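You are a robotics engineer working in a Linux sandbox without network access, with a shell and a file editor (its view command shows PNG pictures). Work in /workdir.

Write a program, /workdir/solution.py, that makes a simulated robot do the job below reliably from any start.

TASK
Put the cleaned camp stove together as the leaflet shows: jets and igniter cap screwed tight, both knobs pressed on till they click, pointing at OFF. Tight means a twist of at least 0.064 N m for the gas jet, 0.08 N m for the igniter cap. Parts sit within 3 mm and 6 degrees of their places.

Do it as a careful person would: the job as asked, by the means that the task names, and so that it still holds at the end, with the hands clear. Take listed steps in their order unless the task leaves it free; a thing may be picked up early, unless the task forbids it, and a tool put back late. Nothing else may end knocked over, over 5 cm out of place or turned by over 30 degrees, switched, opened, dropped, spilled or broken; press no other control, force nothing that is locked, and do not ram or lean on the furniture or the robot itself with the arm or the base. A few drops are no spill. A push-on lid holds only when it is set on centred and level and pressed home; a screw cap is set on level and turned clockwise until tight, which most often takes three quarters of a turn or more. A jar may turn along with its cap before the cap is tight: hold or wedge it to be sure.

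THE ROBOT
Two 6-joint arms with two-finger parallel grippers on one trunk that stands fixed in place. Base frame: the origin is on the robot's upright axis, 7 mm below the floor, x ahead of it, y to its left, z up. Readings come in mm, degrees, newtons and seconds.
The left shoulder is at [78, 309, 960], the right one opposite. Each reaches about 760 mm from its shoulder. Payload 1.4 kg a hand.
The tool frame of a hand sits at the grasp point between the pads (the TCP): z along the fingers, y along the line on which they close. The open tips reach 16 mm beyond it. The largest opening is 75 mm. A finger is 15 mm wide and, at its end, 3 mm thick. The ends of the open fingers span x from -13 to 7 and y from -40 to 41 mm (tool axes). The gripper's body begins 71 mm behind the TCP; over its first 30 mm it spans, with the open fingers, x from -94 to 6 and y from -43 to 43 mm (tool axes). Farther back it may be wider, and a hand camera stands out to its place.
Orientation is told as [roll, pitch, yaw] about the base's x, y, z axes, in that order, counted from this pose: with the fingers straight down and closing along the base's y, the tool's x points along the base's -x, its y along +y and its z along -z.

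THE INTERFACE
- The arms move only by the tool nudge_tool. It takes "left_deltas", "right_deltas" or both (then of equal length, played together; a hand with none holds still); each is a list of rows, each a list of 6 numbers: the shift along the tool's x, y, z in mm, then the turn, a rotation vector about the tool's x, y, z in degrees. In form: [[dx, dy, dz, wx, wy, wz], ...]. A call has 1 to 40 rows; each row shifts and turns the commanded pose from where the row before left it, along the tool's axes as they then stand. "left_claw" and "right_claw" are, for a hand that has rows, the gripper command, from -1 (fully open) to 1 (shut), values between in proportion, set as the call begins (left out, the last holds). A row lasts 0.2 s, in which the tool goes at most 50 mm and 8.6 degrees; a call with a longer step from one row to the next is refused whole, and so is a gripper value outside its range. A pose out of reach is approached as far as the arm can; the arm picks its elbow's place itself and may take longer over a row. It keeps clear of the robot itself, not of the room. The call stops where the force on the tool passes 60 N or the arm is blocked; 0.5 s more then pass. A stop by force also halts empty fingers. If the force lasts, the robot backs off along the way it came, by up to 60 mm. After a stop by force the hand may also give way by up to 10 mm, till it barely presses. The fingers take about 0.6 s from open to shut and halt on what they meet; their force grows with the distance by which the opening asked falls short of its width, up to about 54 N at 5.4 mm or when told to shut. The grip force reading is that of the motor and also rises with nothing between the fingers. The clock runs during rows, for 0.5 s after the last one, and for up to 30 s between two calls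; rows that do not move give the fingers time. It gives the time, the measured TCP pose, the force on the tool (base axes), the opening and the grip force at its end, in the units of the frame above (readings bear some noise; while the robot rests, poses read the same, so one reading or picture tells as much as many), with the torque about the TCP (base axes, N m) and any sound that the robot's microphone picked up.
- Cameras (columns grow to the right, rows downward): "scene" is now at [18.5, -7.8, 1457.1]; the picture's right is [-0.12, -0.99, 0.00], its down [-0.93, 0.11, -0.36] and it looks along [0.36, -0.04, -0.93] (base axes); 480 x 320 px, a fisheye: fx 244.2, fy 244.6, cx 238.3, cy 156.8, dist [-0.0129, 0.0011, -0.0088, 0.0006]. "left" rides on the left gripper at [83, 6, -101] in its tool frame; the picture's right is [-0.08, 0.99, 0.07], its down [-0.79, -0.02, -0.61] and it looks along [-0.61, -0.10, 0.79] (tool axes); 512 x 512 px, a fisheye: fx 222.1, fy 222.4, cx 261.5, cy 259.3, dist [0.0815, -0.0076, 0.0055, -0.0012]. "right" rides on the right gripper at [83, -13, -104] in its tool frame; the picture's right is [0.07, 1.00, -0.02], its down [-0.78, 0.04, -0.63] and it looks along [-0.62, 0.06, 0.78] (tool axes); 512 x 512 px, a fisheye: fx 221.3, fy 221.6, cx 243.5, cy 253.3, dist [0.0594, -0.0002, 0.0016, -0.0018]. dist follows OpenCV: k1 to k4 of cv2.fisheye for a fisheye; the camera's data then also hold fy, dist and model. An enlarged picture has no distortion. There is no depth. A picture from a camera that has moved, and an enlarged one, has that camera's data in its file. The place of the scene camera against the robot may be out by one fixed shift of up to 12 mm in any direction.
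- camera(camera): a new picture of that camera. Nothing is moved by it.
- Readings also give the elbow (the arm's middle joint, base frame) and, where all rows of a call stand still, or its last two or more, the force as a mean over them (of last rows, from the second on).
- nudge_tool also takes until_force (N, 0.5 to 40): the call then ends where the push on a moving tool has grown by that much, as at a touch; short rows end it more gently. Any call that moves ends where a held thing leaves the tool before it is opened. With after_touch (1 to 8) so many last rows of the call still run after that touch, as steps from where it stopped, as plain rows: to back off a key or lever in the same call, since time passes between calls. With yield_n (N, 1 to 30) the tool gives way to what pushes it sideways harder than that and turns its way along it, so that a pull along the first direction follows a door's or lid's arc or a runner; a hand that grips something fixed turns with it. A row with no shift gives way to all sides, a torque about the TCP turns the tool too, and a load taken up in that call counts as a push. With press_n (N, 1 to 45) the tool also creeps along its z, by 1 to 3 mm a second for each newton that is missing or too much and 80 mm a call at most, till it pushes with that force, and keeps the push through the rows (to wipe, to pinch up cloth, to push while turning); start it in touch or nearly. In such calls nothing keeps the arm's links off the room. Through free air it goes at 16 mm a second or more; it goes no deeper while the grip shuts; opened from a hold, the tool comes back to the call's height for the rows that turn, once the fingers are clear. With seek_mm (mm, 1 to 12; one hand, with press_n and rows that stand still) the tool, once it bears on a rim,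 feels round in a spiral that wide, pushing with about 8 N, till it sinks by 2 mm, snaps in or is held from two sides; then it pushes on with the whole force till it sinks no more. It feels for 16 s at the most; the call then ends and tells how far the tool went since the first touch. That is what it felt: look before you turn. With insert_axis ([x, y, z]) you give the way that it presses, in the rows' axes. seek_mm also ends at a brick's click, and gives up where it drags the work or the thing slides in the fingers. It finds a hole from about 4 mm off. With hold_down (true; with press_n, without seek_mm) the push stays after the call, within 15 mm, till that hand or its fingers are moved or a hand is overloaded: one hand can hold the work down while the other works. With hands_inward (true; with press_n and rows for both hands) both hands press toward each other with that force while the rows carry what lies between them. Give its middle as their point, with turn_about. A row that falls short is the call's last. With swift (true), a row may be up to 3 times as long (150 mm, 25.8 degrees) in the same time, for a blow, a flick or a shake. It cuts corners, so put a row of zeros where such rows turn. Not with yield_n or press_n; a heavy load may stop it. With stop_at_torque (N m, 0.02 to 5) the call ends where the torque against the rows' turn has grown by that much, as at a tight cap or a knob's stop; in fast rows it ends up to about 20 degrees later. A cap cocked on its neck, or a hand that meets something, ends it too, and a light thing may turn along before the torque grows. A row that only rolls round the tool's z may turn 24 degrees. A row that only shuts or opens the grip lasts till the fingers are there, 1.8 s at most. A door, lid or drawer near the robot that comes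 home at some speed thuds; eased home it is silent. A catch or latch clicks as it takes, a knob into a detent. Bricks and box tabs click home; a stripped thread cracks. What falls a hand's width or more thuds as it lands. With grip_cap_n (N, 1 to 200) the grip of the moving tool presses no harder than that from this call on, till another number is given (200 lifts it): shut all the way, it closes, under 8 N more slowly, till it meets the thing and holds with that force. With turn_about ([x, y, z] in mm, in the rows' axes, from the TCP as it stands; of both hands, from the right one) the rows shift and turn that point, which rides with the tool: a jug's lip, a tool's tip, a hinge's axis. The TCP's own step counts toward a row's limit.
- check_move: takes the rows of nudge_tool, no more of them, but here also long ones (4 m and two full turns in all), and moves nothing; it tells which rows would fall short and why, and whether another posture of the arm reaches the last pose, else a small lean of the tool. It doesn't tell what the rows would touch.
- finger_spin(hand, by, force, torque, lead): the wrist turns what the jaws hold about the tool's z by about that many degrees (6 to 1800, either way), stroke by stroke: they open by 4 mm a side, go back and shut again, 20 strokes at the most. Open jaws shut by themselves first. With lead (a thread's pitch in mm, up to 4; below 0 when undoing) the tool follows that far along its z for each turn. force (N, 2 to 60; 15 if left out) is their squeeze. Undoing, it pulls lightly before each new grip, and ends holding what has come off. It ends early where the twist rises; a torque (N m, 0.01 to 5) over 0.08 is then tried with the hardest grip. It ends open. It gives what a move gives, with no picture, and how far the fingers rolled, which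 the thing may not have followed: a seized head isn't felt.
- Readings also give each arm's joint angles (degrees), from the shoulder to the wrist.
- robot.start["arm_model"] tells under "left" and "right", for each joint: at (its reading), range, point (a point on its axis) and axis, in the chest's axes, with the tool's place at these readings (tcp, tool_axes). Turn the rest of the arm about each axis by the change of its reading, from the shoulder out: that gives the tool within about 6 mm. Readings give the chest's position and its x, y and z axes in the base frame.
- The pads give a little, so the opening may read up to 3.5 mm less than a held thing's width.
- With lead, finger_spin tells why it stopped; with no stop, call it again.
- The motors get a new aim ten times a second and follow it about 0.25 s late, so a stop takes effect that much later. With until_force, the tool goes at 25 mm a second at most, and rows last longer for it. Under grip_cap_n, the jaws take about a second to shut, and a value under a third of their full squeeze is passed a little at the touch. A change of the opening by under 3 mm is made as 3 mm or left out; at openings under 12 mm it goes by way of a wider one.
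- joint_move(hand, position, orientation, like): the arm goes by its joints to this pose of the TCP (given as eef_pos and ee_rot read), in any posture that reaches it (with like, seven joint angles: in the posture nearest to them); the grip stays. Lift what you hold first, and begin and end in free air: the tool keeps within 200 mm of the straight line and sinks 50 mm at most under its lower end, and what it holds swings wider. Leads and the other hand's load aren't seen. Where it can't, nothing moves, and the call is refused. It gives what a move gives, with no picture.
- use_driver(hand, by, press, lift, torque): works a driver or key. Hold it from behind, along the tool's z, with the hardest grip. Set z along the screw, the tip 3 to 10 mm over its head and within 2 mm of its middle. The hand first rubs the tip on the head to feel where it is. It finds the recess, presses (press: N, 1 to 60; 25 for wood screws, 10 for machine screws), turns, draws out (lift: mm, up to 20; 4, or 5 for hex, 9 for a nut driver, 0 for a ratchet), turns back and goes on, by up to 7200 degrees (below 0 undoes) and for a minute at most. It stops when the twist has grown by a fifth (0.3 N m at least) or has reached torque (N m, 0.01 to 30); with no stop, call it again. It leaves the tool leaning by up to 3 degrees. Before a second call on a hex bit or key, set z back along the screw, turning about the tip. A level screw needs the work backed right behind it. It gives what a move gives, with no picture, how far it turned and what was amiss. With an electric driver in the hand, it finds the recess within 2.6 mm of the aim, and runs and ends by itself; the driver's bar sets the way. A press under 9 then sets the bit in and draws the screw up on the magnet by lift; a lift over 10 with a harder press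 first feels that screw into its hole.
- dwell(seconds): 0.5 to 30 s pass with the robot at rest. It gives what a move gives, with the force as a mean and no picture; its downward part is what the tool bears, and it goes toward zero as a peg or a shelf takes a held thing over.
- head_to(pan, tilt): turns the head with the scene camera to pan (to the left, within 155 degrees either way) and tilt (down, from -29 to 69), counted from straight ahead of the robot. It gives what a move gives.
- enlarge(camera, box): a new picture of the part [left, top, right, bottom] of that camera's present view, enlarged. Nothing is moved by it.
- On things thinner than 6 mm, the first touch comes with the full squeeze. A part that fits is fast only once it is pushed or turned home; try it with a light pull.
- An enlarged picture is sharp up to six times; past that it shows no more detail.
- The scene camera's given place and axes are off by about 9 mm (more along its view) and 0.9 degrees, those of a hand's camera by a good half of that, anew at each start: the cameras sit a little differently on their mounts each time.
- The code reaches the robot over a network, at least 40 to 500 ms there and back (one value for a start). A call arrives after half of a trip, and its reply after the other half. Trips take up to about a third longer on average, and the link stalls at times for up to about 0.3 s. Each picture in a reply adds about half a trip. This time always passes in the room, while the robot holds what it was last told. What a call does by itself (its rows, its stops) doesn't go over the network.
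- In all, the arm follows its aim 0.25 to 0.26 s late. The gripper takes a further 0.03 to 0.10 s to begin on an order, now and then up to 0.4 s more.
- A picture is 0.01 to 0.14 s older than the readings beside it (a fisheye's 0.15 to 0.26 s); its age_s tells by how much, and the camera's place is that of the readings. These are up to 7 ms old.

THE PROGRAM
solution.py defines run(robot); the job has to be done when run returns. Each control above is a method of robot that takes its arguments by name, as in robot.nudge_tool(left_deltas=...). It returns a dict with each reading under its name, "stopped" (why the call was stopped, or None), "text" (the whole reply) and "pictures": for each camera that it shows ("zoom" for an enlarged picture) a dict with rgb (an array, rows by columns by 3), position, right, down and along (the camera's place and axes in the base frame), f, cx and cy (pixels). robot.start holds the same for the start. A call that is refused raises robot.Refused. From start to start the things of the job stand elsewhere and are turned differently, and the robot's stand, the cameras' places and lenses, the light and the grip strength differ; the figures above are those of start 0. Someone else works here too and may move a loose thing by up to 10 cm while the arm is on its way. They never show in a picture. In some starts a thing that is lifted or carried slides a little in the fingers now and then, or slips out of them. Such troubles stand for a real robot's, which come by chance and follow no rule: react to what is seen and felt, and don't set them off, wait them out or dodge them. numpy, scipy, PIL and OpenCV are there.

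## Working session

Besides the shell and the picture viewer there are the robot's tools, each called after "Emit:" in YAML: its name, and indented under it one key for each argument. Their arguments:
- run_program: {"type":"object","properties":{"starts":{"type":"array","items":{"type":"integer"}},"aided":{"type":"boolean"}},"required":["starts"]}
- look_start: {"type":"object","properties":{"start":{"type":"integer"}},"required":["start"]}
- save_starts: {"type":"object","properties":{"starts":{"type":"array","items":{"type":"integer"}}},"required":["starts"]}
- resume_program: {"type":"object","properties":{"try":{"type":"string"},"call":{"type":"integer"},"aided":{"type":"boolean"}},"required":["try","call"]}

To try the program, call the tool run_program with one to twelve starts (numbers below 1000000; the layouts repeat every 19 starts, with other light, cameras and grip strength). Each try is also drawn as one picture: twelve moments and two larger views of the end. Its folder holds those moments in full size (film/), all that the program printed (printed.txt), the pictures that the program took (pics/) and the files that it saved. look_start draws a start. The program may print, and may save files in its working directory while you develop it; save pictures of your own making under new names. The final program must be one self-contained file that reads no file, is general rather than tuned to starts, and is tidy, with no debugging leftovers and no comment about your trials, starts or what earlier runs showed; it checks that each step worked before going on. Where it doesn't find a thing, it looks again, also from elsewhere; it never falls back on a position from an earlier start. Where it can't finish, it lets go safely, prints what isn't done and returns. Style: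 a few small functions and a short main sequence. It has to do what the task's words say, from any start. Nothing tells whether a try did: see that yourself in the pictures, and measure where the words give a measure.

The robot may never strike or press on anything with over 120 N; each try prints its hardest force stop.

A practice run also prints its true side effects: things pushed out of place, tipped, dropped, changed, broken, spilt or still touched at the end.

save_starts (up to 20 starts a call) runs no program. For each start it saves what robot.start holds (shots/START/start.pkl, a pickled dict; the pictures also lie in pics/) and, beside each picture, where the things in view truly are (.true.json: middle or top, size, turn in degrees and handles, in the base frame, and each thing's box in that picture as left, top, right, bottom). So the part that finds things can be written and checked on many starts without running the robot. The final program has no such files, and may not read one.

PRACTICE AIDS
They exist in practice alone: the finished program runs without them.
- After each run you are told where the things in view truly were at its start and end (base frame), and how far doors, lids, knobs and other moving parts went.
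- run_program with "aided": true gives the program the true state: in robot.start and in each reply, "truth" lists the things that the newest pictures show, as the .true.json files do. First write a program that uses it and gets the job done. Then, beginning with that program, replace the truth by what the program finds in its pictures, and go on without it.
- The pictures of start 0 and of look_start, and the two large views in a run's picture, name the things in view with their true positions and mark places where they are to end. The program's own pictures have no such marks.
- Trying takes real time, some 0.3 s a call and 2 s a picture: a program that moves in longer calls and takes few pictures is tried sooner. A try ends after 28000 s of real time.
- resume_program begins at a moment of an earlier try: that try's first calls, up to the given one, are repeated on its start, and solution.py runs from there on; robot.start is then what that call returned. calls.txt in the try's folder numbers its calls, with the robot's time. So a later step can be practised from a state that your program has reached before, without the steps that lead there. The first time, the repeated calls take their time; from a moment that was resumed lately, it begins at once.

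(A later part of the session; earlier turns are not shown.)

```bash
cd /workdir && ls && wc -l src/*.py dev/*.py && cat src/a_geometry.py src/b_shapes.py
```

```text
dev
pics
runs
shots
solution.py
src
start0
    95 src/a_geometry.py
   239 src/b_shapes.py
   158 src/c_vision.py
   225 src/d_arm.py
   196 src/e_survey.py
   285 src/f_handle.py
    57 src/g_job.py
    30 dev/ba.py
     6 dev/build.py
   104 dev/lib0.py
    15 dev/mont.py
    42 dev/parts0.py
  1267 dev/sol.py
     5 dev/sub.py
    14 dev/t_cal.py
    21 dev/t_cal2.py
    18 dev/t_cal3.py
    17 dev/t_fing.py
    16 dev/t_hunt.py
     9 dev/t_id.py
    13 dev/t_k.py
    17 dev/t_lay.py
    33 dev/t_parts.py
    16 dev/t_plan.py
    11 dev/t_scene.py
    26 dev/tools.py
   176 dev/vis0.py
     9 dev/x_a.py
    38 dev/x_b.py
    17 dev/x_c.py
    82 dev/x_dev.py
    20 dev/x_id.py
    13 dev/x_scene.py
  3290 total
"""Put the camp stove together in the order of its leaflet.

The scene camera finds the stove and the parts. Each hand camera then fits
known outlines to its pictures, first to calibrate the soft arm against the
stove, then to guide each part into its place. Lengths are in mm, angles in
degrees, and a pose is a 4 x 4 matrix in the base frame.
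"""
from contextlib import suppress
from dataclasses import dataclass
from functools import cached_property, lru_cache
from itertools import accumulate, product

import cv2
import numpy as np
from scipy.optimize import least_squares
from scipy.spatial import ConvexHull, KDTree
from scipy.spatial.transform import Rotation

RANDOM = np.random.default_rng(0)
norm = np.linalg.norm


class Trouble(Exception):
    """A step did not work."""


# ---------------------------------------------------------------- geometry

UP = np.array([0.0, 0.0, 1.0])
FINGERS_DOWN = np.diag([-1.0, 1.0, -1.0, 1.0])


def unit(v):
    return v / np.maximum(norm(v, axis=-1, keepdims=True), 1e-12)


def wrap(angle, period=360):
    return (angle + period / 2) % period - period / 2


def shift(x=0, y=0, z=0):
    pose = np.eye(4)
    pose[:3, 3] = x, y, z
    return pose


def twist(six):
    """The pose, or poses, for a shift followed by a rotation vector."""
    six = np.array(six, float)
    pose = np.zeros(six.shape[:-1] + (4, 4))
    pose[..., :3, :3] = Rotation.from_rotvec(six[..., 3:], degrees=True).as_matrix()
    pose[..., :3, 3] = six[..., :3]
    pose[..., 3, 3] = 1
    return pose


def untwist(pose):
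    return np.r_[pose[:3, 3], Rotation.from_matrix(pose[:3, :3]).as_rotvec(degrees=True)]


def spin(yaw):
    return twist([0, 0, 0, 0, 0, yaw])


def inv(pose):
    return np.linalg.inv(pose)


def apply(pose, points):
    return np.asarray(points) @ pose[:3, :3].T + pose[:3, 3]


def at(pose):
    return pose[..., :3, 3]


def about(point, motion):
    """The motion carried out about a point instead of the origin."""
    return shift(*point) @ motion @ shift(*-point)


def bearing(v):
    return np.degrees(np.arctan2(v[1], v[0]))


def yaw_of(pose):
    return bearing(pose[:, 0])


def tilt_of(pose):
    return np.degrees(np.arccos(np.clip(pose[2, 2], -1, 1)))


def levelled(pose):
    return shift(*at(pose)) @ spin(yaw_of(pose))
# ------------------------------------------------------------------ shapes

# Weights on log RGB that give more on a thing than beside it.
BLACK, WHITE = (-0.7, -0.7, -0.7), (0.7, 0.7, 0.7)
BRASS, STEEL = (2.0, 2.0, -4.0), (-2.5, -2.5, 5.0)
RED, GREEN = (2.5, -2.5, 0.0), (-4.0, 5.0, -1.0)


class Shape:
    """A rigid thing as a camera sees it: edges to look for, solids that hide them.

    An edge sample is a point, a direction and a radius. With a radius the edge
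    is round, and its outline lies that far beside the point.
    """

    def __init__(self, tint, pitch=2.0):
        self.tint, self.pitch = np.float32(tint), pitch
        self.edges = np.zeros((0, 7))
        self.solids = []

    def _add(self, points, direction, radius=0):
        for side in {radius, -radius}:
            rows = np.c_[points, np.broadcast_to(direction, points.shape), np.full(len(points), side)]
            self.edges = np.r_[self.edges, rows]

    def _spaced(self, length, least):
        count = max(least, int(length / self.pitch))
        return (np.arange(count) + 0.5) / count

    def line(self, a, b, radius=0):
        step = np.subtract(b, a)
        self._add(a + np.outer(self._spaced(norm(step), 2), step), unit(step), radius)

    def loop(self, corners, radius=0):
        for a, b in zip(corners, np.roll(corners, -1, axis=0)):
            self.line(a, b, radius)

    def solid(self, corners, section=None):
        planes = np.unique(ConvexHull(corners).equations.round(5), axis=0)
        self.solids.append((planes, section))

    def prism(self, low, high):
        """A convex body between two loops of corners."""
        self.loop(low)
        self.loop(high)
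        for a, b in zip(low, high):
            self.line(a, b)
        self.solid(np.r_[low, high])
        return self

    def block(self, low, high, radius=0, yaw=0):
        """A box between two corners, with edges rounded by the radius."""
        (x0, y0, z0), (x1, y1, z1) = np.add(low, radius), np.subtract(high, radius)
        low, high = (apply(spin(yaw), [(x0, y0, z), (x1, y0, z), (x1, y1, z), (x0, y1, z)]) for z in (z0, z1))
        self.loop(low, radius)
        self.loop(high, radius)
        for a, b in zip(low, high):
            self.line(a, b, radius)
        ball = radius * unit(np.array(list(product((-1, 0, 1), repeat=3))))
        self.solid((np.r_[low, high][:, None] + ball).reshape(-1, 3))
        return self

    def turned(self, profile, x=0, y=0):
        """An upright body of revolution with a section of (radius, height) corners."""
        for r, z in profile:
            if r:
                a = 2 * np.pi * self._spaced(2 * np.pi * r, 10)
                self._add(np.c_[x + r * np.cos(a), y + r * np.sin(a), z + 0 * a], np.c_[-np.sin(a), np.cos(a), 0 * a])
        for (r0, z0), (r1, z1) in zip(profile, profile[1:]):
            if r0 == r1 and z1 > z0:
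                self.line((x, y, z0), (x, y, z1), r0)
        (_, z0), (r, z1) = np.min(profile, axis=0), np.max(profile, axis=0)
        section = np.zeros((int(20 * (z1 - z0)) + 2, int(30 * r)), np.uint8)
        cv2.fillPoly(section, [np.int32(np.round(20 * np.subtract(profile, (0, z0))))], 1)
        section = cv2.erode(section, np.ones((5, 5))) > 0
        self.solid(list(product((x - r, x + r), (y - r, y + r), (z0, z1))), (section, (x, y, z0)))
        return self

    def hides(self, points, eye, behind=0.0):
        """Which lines of sight meet a solid, from so far behind their point on."""
        length, way = norm(eye - points, axis=1), unit(eye - points)
        hidden = np.zeros(len(points), bool)
        for planes, section in self.solids:
            rate = way @ planes[:, :3].T + 1e-9
            cross = -(points @ planes[:, :3].T + planes[:, 3] + 0.1) / rate
            enter = np.maximum(np.where(rate < 0, cross, -np.inf).max(axis=1), -behind)
            leave = np.minimum(np.where(rate > 0, cross, np.inf).min(axis=1), length)
            met = np.flatnonzero(enter < leave)
            if section:
                table, foot = section
                steps = np.linspace(enter[met], leave[met], 24)
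                x, y, z = (20 * (points[met] - foot + steps[..., None] * way[met])).T
                met = met[table[z.astype(int), np.hypot(x, y).astype(int)].any(axis=1)]
            hidden[met] = True
        return hidden

    def outline(self, eye):
        """Points and directions of the edges that can be seen from the eye."""
        points, ways, radii = self.edges[:, :3], self.edges[:, 3:6], self.edges[:, 6]
        points = points + radii[:, None] * unit(np.cross(ways, points - eye))
        seen = ~self.hides(points, eye, 2.0 * (radii != 0))
        return points[seen], ways[seen]

    @cached_property
    def skin(self):
        """Points on the surface, to keep clear of."""
        points, ways, radii = self.edges[:, :3], self.edges[:, 3:6], self.edges[:, 6:]
        return np.unique(np.concatenate([points + radii * np.cross(ways, axis) for axis in np.eye(3)]), axis=0)

    def distance(self, points):
        """How far the nearest of the points stays outside the solids."""
        return min((points @ planes[:, :3].T + planes[:, 3]).max(axis=1).min() for planes, _ in self.solids)


# The stove's frame lies on its steel plate between the burners: x to the large burner, y to the back.
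BURNER_X, PANEL_Y, PEG = 82.0, -106.0, 54.2
TABLE_Z, TRAY_Z = -50.0, -45.3
BURNERS = {  # x, radius of the parts, of the well's bore and of the head's bore, offset of the electrode
    "small": (-BURNER_X, 23.5, 17.5, 12.6, 22.5),
    "large": (BURNER_X, 29.0, 21.5, 16.6, 26.3),
}


def pin(radius, height, chamfer):
    return [(0, 0), (radius, 0), (radius, height - chamfer), (radius - chamfer, height), (0, height)]


def stove_shape():
    stove = Shape(GREEN, 4.0).block((-165, -134.8, -44.5), (165, 72.2, -0.4), 4.0)
    stove.loop([(-158, -72.9, 0), (158, -72.9, 0), (158, 69.2, 0), (-158, 69.2, 0)])
    stove.pitch = 2.5
    for x, _, well, _, electrode in BURNERS.values():
        stove.turned([(well + 3.85, 0), (well + 3.85, 8.1), (well + 1.5, 8.1), (well, 6.6), (well, 0)], x)
        stove.turned([(0, 0), (5.9, 0), (5.9, 4.2), (2.9, 4.2), (2.9, 10.1), (2, 11), (0, 11)], x)
        stove.turned(pin(2.5, 26, 1.7), x + electrode, electrode)
        stove.turned(pin(3, 11.7, 1), x, PANEL_Y)
        for dx, dy in product((-PEG, PEG), repeat=2):
            stove.turned(pin(4, 9.1, 2.5), x + dx, dy)
    return stove.turned(pin(9, 8.9, 1), 0, PANEL_Y)


def head_shape(radius, well, bore, electrode):
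    spigot = well - 0.5
    head = Shape(STEEL).turned(
        [(bore, 0), (spigot, 0), (spigot, 8), (radius, 8), (radius, 21), (bore + 1.5, 21), (bore, 19.5)])
    return head.turned([(3.8, 12.5), (9, 12.5), (9, 18), (3.8, 18)], electrode, electrode)


def ring_shape(radius, bore):
    spigot = bore - 0.5
    return Shape(BRASS).turned([(8.2, 0), (spigot, 0), (spigot, 6.3), (radius, 6.3), (radius, 16),
                                (13.2, 16), (13.2, 20.5), (11.7, 22), (8.2, 22)])


def cap_shape(radius):
    return Shape(BLACK).turned([(0, 0), (radius, 0), (radius, 12), (0, 15.5)])


def support_shape():
    support = Shape(BLACK, 3.0)
    for yaw in range(0, 360, 90):
        support.block((59.3, -65, 0), (65, 65, 8), yaw=yaw)
        support.block((56.5, -2.5, 8), (65, 2.5, 41), yaw=yaw)
        support.block((33.6, -2.5, 40), (65, 2.5, 54), yaw=yaw)
    return support


ARROW = np.array([(-4, 2, 27), (4, 2, 27), (0, 15, 27)])


def knob_shape():
    knob = Shape(BLACK, 1.5).turned(pin(17, 13, 2)).block((-6, -16, 9), (6, 16, 27), 2.3)
    knob.pitch = 0.7
    knob.loop(ARROW)
    return knob


@lru_cache(None)
def finger_shape(opening):
    """Both fingers in the tool's frame."""
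    fingers = Shape(BLACK, 1.5)
    for side in (-1, 1):
        loops = []
        for z, thickness in ((16, 2.6), (-12, 7.1), (-66, 28.6)):
            front, back, y = 7 + 0.023 * (16 - z), -6.9 - 0.7 * (16 - z), opening / 2 + 0.25
            loops.append([(front, side * y, z), (front, side * (y + thickness), z),
                          (back, side * (y + thickness), z), (back, side * y, z)])
        fingers.prism(*loops[:2]).prism(*loops[1:])
    fingers.solid(list(product((-94, 14), (-62, 62), (-130, -66))))
    return fingers


STOVE = stove_shape()
PANEL = Shape(GREEN, 5.0).block((-164, -134, -1), (164, -73, 0))
TRAY = Shape(BRASS, 6.0).block((-175, -125, 13), (175, 125, 14))


KINDS = {  # in the leaflet's order; see Part for the columns
    "gas jet": (16, 6, 7, 2.4, 0),
    "burner head": (21, 6, 14, -0.5, 360),
    "flame ring": (22, 7, 7, -0.5, 0),
    "burner cap": (15.5, 3, 6, -0.5, 0),
    "pan support": (54, 28, 10, -0.5, 90),
    "igniter cap": (20, 6, 9, 5.4, 0),
    "gas knob": (27, 4, 12, 1.9, 360),
}


class Part:
    def __init__(self, kind, side, shape, radius, home):
        self.kind, self.name, self.shape, self.radius = kind, f"{side} {kind}".strip(), shape, radius
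        self.home = home  # its place in the stove's frame
        (self.height,
         grip_height,  # of the fingertips over its underside
         self.entry,  # how far over its home it first meets the stove
         self.rest,  # how far over its home it rests before it is fastened
         self.period,  # the turn after which it looks the same; 0 for a round part
         ) = KINDS[kind]
        by_prong = kind == "pan support"
        self.grip_point = np.array([-49 if by_prong else 0, 0, grip_height])
        self.grip_width = 5 if by_prong else 2 * radius
        self.weight = 3.8 if by_prong else 0
        self.screwed = kind in ("gas jet", "igniter cap")
        self.pose, self.arm, self.done = None, None, False


def leaflet():
    """The parts, in the order in which they go on."""
    parts = [Part("igniter cap", "", Shape(RED, 1.5).turned(pin(12.75, 20, 2)), 12.75, shift(0, PANEL_Y))]
    for side, (x, radius, well, bore, electrode) in BURNERS.items():
        parts += [
            Part("gas jet", side, Shape(BRASS, 1.0).turned(pin(6.85, 16, 2)), 6.85, shift(x, 0, 4.2)),
            Part("burner head", side, head_shape(radius, well, bore, electrode), radius, shift(x)),
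            Part("flame ring", side, ring_shape(radius, bore), radius, shift(x, 0, 14.7)),
            Part("burner cap", side, cap_shape(radius), radius, shift(x, 0, 30.7)),
            Part("pan support", side, support_shape(), 65, shift(x)),
            Part("gas knob", side, knob_shape(), 17, shift(x, PANEL_Y)),
        ]
    return sorted(parts, key=lambda part: list(KINDS).index(part.kind))
```

```bash
cd /workdir && cat src/c_vision.py src/d_arm.py
```

```text
# ------------------------------------------------------------------ vision

class View:
    """A picture with its lens, its camera's pose and the things that block its sight."""

    def __init__(self, picture, pose, blockers=()):
        self.pose, self.blockers = pose, list(blockers)
        self.focal = np.float32([picture["f"], picture.get("fy", picture["f"])])
        self.centre = np.float32([picture["cx"], picture["cy"]])
        self.fisheye = picture.get("model") == "fisheye"
        self.warp = np.float32([*picture["dist"][::-1], 1]) if self.fisheye else None
        self.rgb = cv2.GaussianBlur(np.float32(picture["rgb"]), (0, 0), 0.6 if self.fisheye else 0.9)

    def lens(self, local):
        """The pixels of points in the camera's frame."""
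        if not self.fisheye:
            return local[..., :2] / np.maximum(local[..., 2:], 1) * self.focal + self.centre
        off_axis = np.hypot(local[..., :1], local[..., 1:2]) + 1e-6
        angle = np.arctan2(off_axis, local[..., 2:])
        angle = np.where(angle < 1.08, angle * np.polyval(self.warp, angle ** 2), 9)
        return local[..., :2] / off_axis * angle * self.focal + self.centre

    def project(self, points):
        return self.lens(apply(inv(self.pose), points))

    def covers(self, pixels):
        rows, columns = self.rgb.shape[:2]
        u, v = pixels[..., 0], pixels[..., 1]
        return (u > 3) & (v > 3) & (u < columns - 4) & (v < rows - 4)

    def blocked(self, points):
        hidden = np.zeros(len(points), bool)
        for shape, pose in self.blockers:
            hidden |= shape.hides(apply(inv(pose), points), apply(inv(pose), at(self.pose)))
        return hidden


def camera_pose(picture):
    pose = shift(*picture["position"])
    pose[:3, :3] = Rotation.from_matrix(np.c_[picture["right"], picture["down"], picture["along"]]).as_matrix()
    return pose


def lookup(image, pixels):
    return cv2.remap(image, np.float32(pixels), None, cv2.INTER_LINEAR, borderMode=cv2.BORDER_REPLICATE)


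def contrast(view, shape, poses, margin):
    """For each pose, how well the picture shows the shape's tint inside its outline and not outside (-1 to 1)."""
    eye = apply(inv(poses[len(poses) // 2]), at(view.pose))
    points, ways = shape.outline(eye)
    aside = margin * unit(np.cross(ways, points - eye))
    inward = shape.hides(points + aside, eye, np.inf).astype(int) - shape.hides(points - aside, eye, np.inf)
    rim = np.flatnonzero(inward)
    rim = rim[::1 + len(rim) // 120]
    points, aside = points[rim], aside[rim] * inward[rim, None]
    free = ~view.blocked(apply(poses[len(poses) // 2], points))
    probes = np.float32(np.r_[(points + aside)[free], (points - aside)[free]])
    if free.sum() < 6:
        return np.zeros(len(poses))
    tint = np.log(view.rgb + 12) @ shape.tint
    scores = []
    for batch in np.array_split(np.float32(inv(view.pose) @ poses), 1 + len(poses) // 2000):
        pixels = view.lens(probes @ batch[:, :3, :3].transpose(0, 2, 1) + batch[:, None, :3, 3])
        inside, outside = np.split(np.where(view.covers(pixels), lookup(tint, pixels), np.nan), 2, axis=1)
        scores.append(np.nan_to_num(np.tanh(inside - outside)).mean(axis=1))
    return np.concatenate(scores)


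def sweep(view, shape, pose, reach, step, yaws=(0,), margin=None, count=1):
    """The likeliest poses of a shape within reach of a pose, on the level, as (score, pose)."""
    line = np.arange(-(reach // step), reach // step + 1) * step
    moves = np.array([(x, y, 0) for x in line for y in line])
    found = []
    for yaw in yaws:
        poses = np.tile(about(at(pose), spin(yaw)) @ pose, (len(moves), 1, 1))
        poses[:, :3, 3] += moves
        scores = contrast(view, shape, poses, margin or step)
        for _ in range(count):
            best = scores.argmax()
            found.append((scores[best], poses[best].copy()))
            scores[norm(moves - moves[best], axis=1) < 20] = -1
    kept = []
    for score, pose in sorted(found, key=lambda item: -item[0]):
        if all(norm(at(pose) - at(other)) >= 20 for _, other in kept):
            kept.append((score, pose))
    return kept[:count]


class Trace:
    """The picture's edges near a shape's outline, found along the outline's normals."""

    def __init__(self, view, shape, pose, blur):
        points, ways = shape.outline(apply(inv(pose), at(view.pose)))
        world, ways = apply(pose, points), ways @ pose[:3, :3].T
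        aside = 0.6 * unit(np.cross(ways, world - at(view.pose)))
        seen = view.covers(view.project(world))
        seen[seen] = ~(view.blocked((world + aside)[seen]) | view.blocked((world - aside)[seen]))
        self.view, self.points, world = view, points[seen], world[seen]
        if not seen.any():
            return
        self.pixels = view.project(world)
        self.normals = unit(view.project(world + 0.05 * ways[seen]) - self.pixels)[:, ::-1] * (1, -1)
        per_mm = view.focal[0] / np.median(norm(world - at(view.pose), axis=1))
        self.blur = max(blur * per_mm, 0.7 if view.fisheye else 1.0)
        self.offsets, self.strengths = self._peaks(int(3 * self.blur) + 3)

    def _peaks(self, reach):
        steps = np.arange(-reach, reach + 1)
        line = self.pixels[:, None] + steps[:, None] * self.normals[:, None]
        along = 1.2 * self.normals[:, None, ::-1] * (1, -1)
        colour = sum(lookup(self.view.rgb, line + k * along) for k in (-1, 0, 1)) / 3
        slope = norm(colour[:, 2:] - colour[:, :-2], axis=2)
        a, b, c = slope[:, :-2], slope[:, 1:-1], slope[:, 2:]
        strength = np.maximum((b > a) * (b >= c) * b / (colour[:, 2:-2].mean(axis=2) + 20) - 0.06, 0)
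        offsets = steps[2:-2] + np.clip((a - c) / np.minimum(2 * (a - 2 * b + c), -1e-6), -0.5, 0.5)
        return offsets, strength / (strength + 0.3)

    def match(self, pose, pivot):
        """Each point's way to its edge in blur widths, the trust in it, and its rate with the pose."""
        world = apply(pose, self.points)
        pixels = self.view.project(world)
        gaps = (self.offsets - ((pixels - self.pixels) * self.normals).sum(axis=1, keepdims=True)) / self.blur
        shares = self.strengths * np.exp(-gaps ** 2 / 2)
        total = shares.sum(axis=1) + 1e-9
        rate = np.stack([((self.view.project(world + 0.01 * axis) - pixels) * self.normals).sum(axis=1)
                         for axis in np.eye(3)], axis=1) / (0.01 * self.blur)
        rate[norm(rate, axis=1) > 1e3] = 0
        return (shares * gaps).sum(axis=1) / total, total / (total + 0.15), \
            np.c_[rate, np.radians(np.cross(world - pivot, rate))]


def fit(views, shape, pose, spread, blurs, pivot=None, start=None):
    """Settle a shape on the pictures' edges. Gives its pose and the share of its outline that was found.

    The pose is expected within the spread (shift, then turn about the pivot); blurs are the search widths in mm.
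    """
    pivot = at(pose) if pivot is None else pivot
    stiffness = np.diag(4 / np.square(spread, dtype=float))
    change = np.zeros(6) if start is None else untwist(about(-pivot, start @ inv(pose)))
    for blur in blurs:
        traces = [Trace(view, shape, about(pivot, twist(change)) @ pose, blur) for view in views]
        traces = [trace for trace in traces if len(trace.points)]
        if not traces:
            return pose, 0.0
        for _ in range(5):
            matches = [trace.match(about(pivot, twist(change)) @ pose, pivot + change[:3]) for trace in traces]
            gap, trust, rate = map(np.concatenate, zip(*matches))
            weighted = rate.T * trust
            change += 1.3 * np.linalg.solve(weighted @ rate + stiffness, weighted @ gap - stiffness @ change)
    return about(pivot, twist(change)) @ pose, trust.sum() / (len(trust) + 5)


def hunt(views, shape, pose, spread, blurs, pivot=None, tries=12):
    """The best of several fits that begin at random places within the spread."""
    pivot = at(pose) if pivot is None else pivot
    starts = [None] + [about(pivot, twist(0.8 * RANDOM.normal(size=6) * spread)) @ pose for _ in range(tries - 1)]
    return max((fit(views, shape, pose, spread, blurs, pivot, start) for start in starts), key=lambda item: item[1])
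# --------------------------------------------------------------------- arm

JOINTS = [0, 1, 3, 4, 5, 6]
STRAIGHT_ELBOW = 14.0
FRICTION_LAG = np.array([0.25, 0.7, 0.15, 0.25, 0.3, 0.25])
STIFFNESS = np.array([80, 80, 80, 40, 10, 10])  # N m per radian
CAMERA_RADIUS = 26


class Camera:
    """Takes pictures; a subclass tells where the camera truly is and what blocks its sight."""

    def __init__(self, robot, name):
        self.robot, self.name = robot, name
        self.picture = robot.start["pictures"][name]

    def wide_view(self):
        self.picture = self.robot.camera(camera=self.name)["pictures"][self.name]
        return self.view(self.picture)

    def close_view(self, point, radius):
        """An enlarged picture of what lies within the radius of a point."""
        wide = View(self.picture, self.eye())
        rows, columns = wide.rgb.shape[:2]
        half = np.clip(wide.focal[0] * radius / norm(point - at(wide.pose)), 36, 150)
        u, v = np.clip(wide.project(point), half, (columns - half, rows - half))
        box = [int(edge) for edge in (u - half, v - half, u + half, v + half)]
        return self.view(self.robot.enlarge(camera=self.name, box=box)["pictures"]["zoom"])


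class Head(Camera):
    """The scene camera."""

    def __init__(self, robot):
        super().__init__(robot, "scene")
        self.correction = np.eye(4)

    def eye(self):
        return self.correction @ camera_pose(self.picture)

    def view(self, picture):
        return View(picture, self.correction @ camera_pose(picture))

    def face(self, pan, tilt):
        self.robot.head_to(pan=pan, tilt=tilt)
        return self.wide_view()


class Arm(Camera):
    """An arm with its hand camera. Joint angles are true ones: the readings plus the offsets."""

    def __init__(self, robot, name):
        super().__init__(robot, name)
        self.reply = robot.start
        model = robot.start["arm_model"][name]
        chest = shift(*robot.start["chest position"])
        self.zero = np.array(model["at"])[JOINTS]
        self.low, self.high = np.array(model["range"])[JOINTS].T
        self.low[2] = STRAIGHT_ELBOW + 4
        self.pivots = apply(chest, model["point"])[JOINTS]
        self.axes = unit(np.array(model["axis"])[JOINTS])
        self.screws = np.zeros((6, 4, 4))
        self.screws[:, :3, :3] = np.cross(np.eye(3), self.axes[:, None])
        self.screws[:, :3, 3] = np.cross(self.pivots, self.axes)
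        self.rest = chest @ shift(*model["tcp"])
        self.rest[:3, :3] = Rotation.from_matrix(np.transpose(model["tool_axes"])).as_matrix()
        self.base = np.eye(4)
        self.offsets = self.lead = self.sag = np.zeros(6)
        self.weight = 0
        self.read = self.sent = self.zero
        self.told_mount = self.seen_mount = self.mount = inv(self.told_pose()) @ camera_pose(self.picture)

    def reading(self, name):
        return np.array(self.reply[f"{self.name}_{name}"])

    def told_pose(self):
        return tool_pose(np.r_[self.reading("eef_pos"), self.reading("ee_rot")])

    def chain(self, angles):
        """The tool's pose and its rates of shift and turn with each joint, per radian. Takes stacks too."""
        turns = np.radians(angles - self.zero)[..., None, None]
        links = np.eye(4) + np.sin(turns) * self.screws + (1 - np.cos(turns)) * (self.screws @ self.screws)
        frames = np.stack(list(accumulate(np.moveaxis(links, -3, 0), np.matmul)), axis=-3)
        pose, frames = self.base @ frames[..., -1, :, :] @ self.rest, (self.base @ frames)[..., :3, :]
        axes = np.einsum("...jab,jb->...ja", frames[..., :3], self.axes)
        pivots = np.einsum("...jab,jb->...ja", frames[..., :3], self.pivots) + frames[..., 3]
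        return pose, np.concatenate([np.cross(axes, at(pose)[..., None, :] - pivots), axes], -1).swapaxes(-1, -2)

    def forward(self, angles):
        return self.chain(angles)[0]

    def solve(self, goal, angles=(0, 40, 80, 50, 90, 0), margin=1.0):
        """The joint angles that come nearest to a pose, and by how much they miss it. Takes stacks too."""
        angles = np.zeros(goal.shape[:-2] + (6,)) + angles
        for _ in range(25):
            pose, rates = self.chain(angles)
            rates[..., 3:, :] *= 200
            turn = Rotation.from_matrix((goal @ inv(pose))[..., :3, :3]).as_rotvec()
            miss, back = np.concatenate([at(goal) - at(pose), 200 * turn], -1), rates.swapaxes(-1, -2)
            step = np.degrees(np.linalg.solve(back @ rates + 30 * np.eye(6), back @ miss[..., None])[..., 0])
            step *= 20 / np.abs(step).max(axis=-1, keepdims=True, initial=20)
            before = angles
            angles = np.clip(angles + step, self.low + self.offsets + margin, self.high + self.offsets - margin)
            if np.abs(angles - before).max() < 0.003:
                break
        return angles, norm(miss, axis=-1)

    def note(self, told):
        self.read = self.solve(self.base @ told, self.reading("joint angles")[JOINTS], margin=-20)[0]

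    @property
    def angles(self):
        return self.read + self.offsets

    @property
    def aim(self):
        return self.sent + self.offsets - self.lead - self.sag

    @property
    def pose(self):
        return self.forward(self.angles)

    @property
    def opening(self):
        return float(self.reading("opening"))

    def eye(self):
        return self.pose @ self.mount

    def view(self, picture):
        self.note(camera_pose(picture) @ inv(self.told_mount))
        return View(picture, self.eye(), [(finger_shape(round(self.opening, 1)), self.pose)])

    def follow(self, path, rest=0, opening=None, swift=False):
        """Go through joint angles, one row each, and rest for some rows."""
        rows, options = [], {"swift": swift}
        for angles in path:
            self.lead = np.clip(self.lead + 5 * (angles - self.aim), -FRICTION_LAG, FRICTION_LAG)
            self.sag = self.pushing(angles, self.weight * UP) - angles
            before, self.sent = self.sent, angles - self.offsets + self.lead + self.sag
            rows += self._rows(before, self.sent, 3 if swift else 1)
        rows += [[0.0] * 6] * rest
        if opening is not None:
            options[f"{self.name}_claw"] = float(np.clip(1 - opening / 37.5, -1, 1))
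        for first in range(0, len(rows), 40):
            self.reply = self.robot.nudge_tool(**{f"{self.name}_deltas": rows[first:first + 40]}, **options)
            self.note(self.told_pose())
            if self.reply["stopped"] or "short" in self.reply["text"]:
                reason = self.reply["stopped"] or "a pose was out of reach"
                self.halt()
                raise Trouble(reason)

    def _rows(self, start, end, speed):
        row = untwist(inv(self.forward(start)) @ self.forward(end))
        if norm(row[:3]) < 49 * speed and norm(row[3:]) < 8.5 * speed:
            return [row.tolist()]
        return self._rows(start, (start + end) / 2, speed) + self._rows((start + end) / 2, end, speed)

    def halt(self):
        """Command the arm to where it is, so that its command is known again."""
        self.sent, self.lead, self.sag = self.read, np.zeros(6), np.zeros(6)
        with suppress(self.robot.Refused):
            self.reply = self.robot.joint_move(hand=self.name, position=self.reading("eef_pos").tolist(),
                                               orientation=self.reading("ee_rot").tolist(),
                                               like=self.reading("joint angles").tolist())
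        self.note(self.told_pose())

    def route(self, goals, step=40.0, turn=8.0, angles=None):
        """Joint angles along straight lines through poses, a step of so many mm or degrees apart."""
        angles = self.aim if angles is None else angles
        path, stops = [], [tool_numbers(pose) for pose in (self.forward(angles), *goals)]
        for start, end in zip(stops, stops[1:]):
            count = int(max(norm((end - start)[:3]) / step, norm((end - start)[3:]) / turn)) + 1
            for numbers in np.linspace(start, end, count + 1)[1:]:
                angles = self.solve(tool_pose(numbers), angles)[0]
                path.append(angles)

    def move(self, *goals, step=40.0, **options):
        self.follow(self.route(goals, step), **options)

    def glide(self, angles, rows, **options):
        self.follow(np.linspace(self.aim, angles, rows + 1)[1:], **options)

    def pushing(self, angles, force):
        """The aim that makes the tool push with a force where it is held up at these angles."""
        return angles + np.degrees(force @ self.chain(angles)[1][..., :3, :] / 1000 / STIFFNESS)

    def holds(self, part):
        return abs(self.opening - part.grip_width) < 3.5

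    def clearance(self, pose, openings, points):
        """How near the fingers or the camera would come to any of the points."""
        local = apply(inv(pose), points)
        beside = np.r_[local[(local[:, 2] < 36) & (np.abs(local[:, :2] + (30, 0)) < 85).all(axis=1)], [(0, 0, 50)]]
        return min(norm(local - at(self.mount), axis=1).min() - CAMERA_RADIUS,
                   *(finger_shape(round(opening)).distance(beside) for opening in openings))

    def park(self):
        """Lift the hand and take it aside, out of the scene camera's sight of the bench."""
        aside = hand_pose(self.pivots[0] * (0, 1.6, 0) + (270, 0, 960), 0, 0)
        if norm(at(aside) - at(self.pose)) > 40:
            self.move(shift(0, 0, max(0, at(aside)[2] - 40 - at(self.pose)[2])) @ self.pose, aside)

    def heading(self, point):
        return bearing(point - self.pivots[0])

    def span(self, point):
        return norm((point - self.pivots[0])[:2])


def tool_pose(numbers):
    """The pose for x, y, z, roll, pitch and yaw as the robot tells them."""
    return twist([*numbers[:3], *Rotation.from_euler("xyz", numbers[3:], True).as_rotvec(True)]) @ FINGERS_DOWN


def tool_numbers(pose):
    return np.r_[at(pose), Rotation.from_matrix((pose @ FINGERS_DOWN)[:3, :3]).as_euler("xyz", True)]


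def hand_pose(point, yaw, lean):
    """The tool's pose with the lowest edge of its fingertips at a point, leaning away from its camera."""
    turn = spin(yaw) @ twist([0, 0, 0, 0, -lean, 0]) @ FINGERS_DOWN
    middle, lowest = apply(turn, (0.3 + lean / 11, 0, 16)), apply(turn, (7, 0, 16))
    return shift(*(point - np.r_[middle[:2], lowest[2]])) @ turn
```

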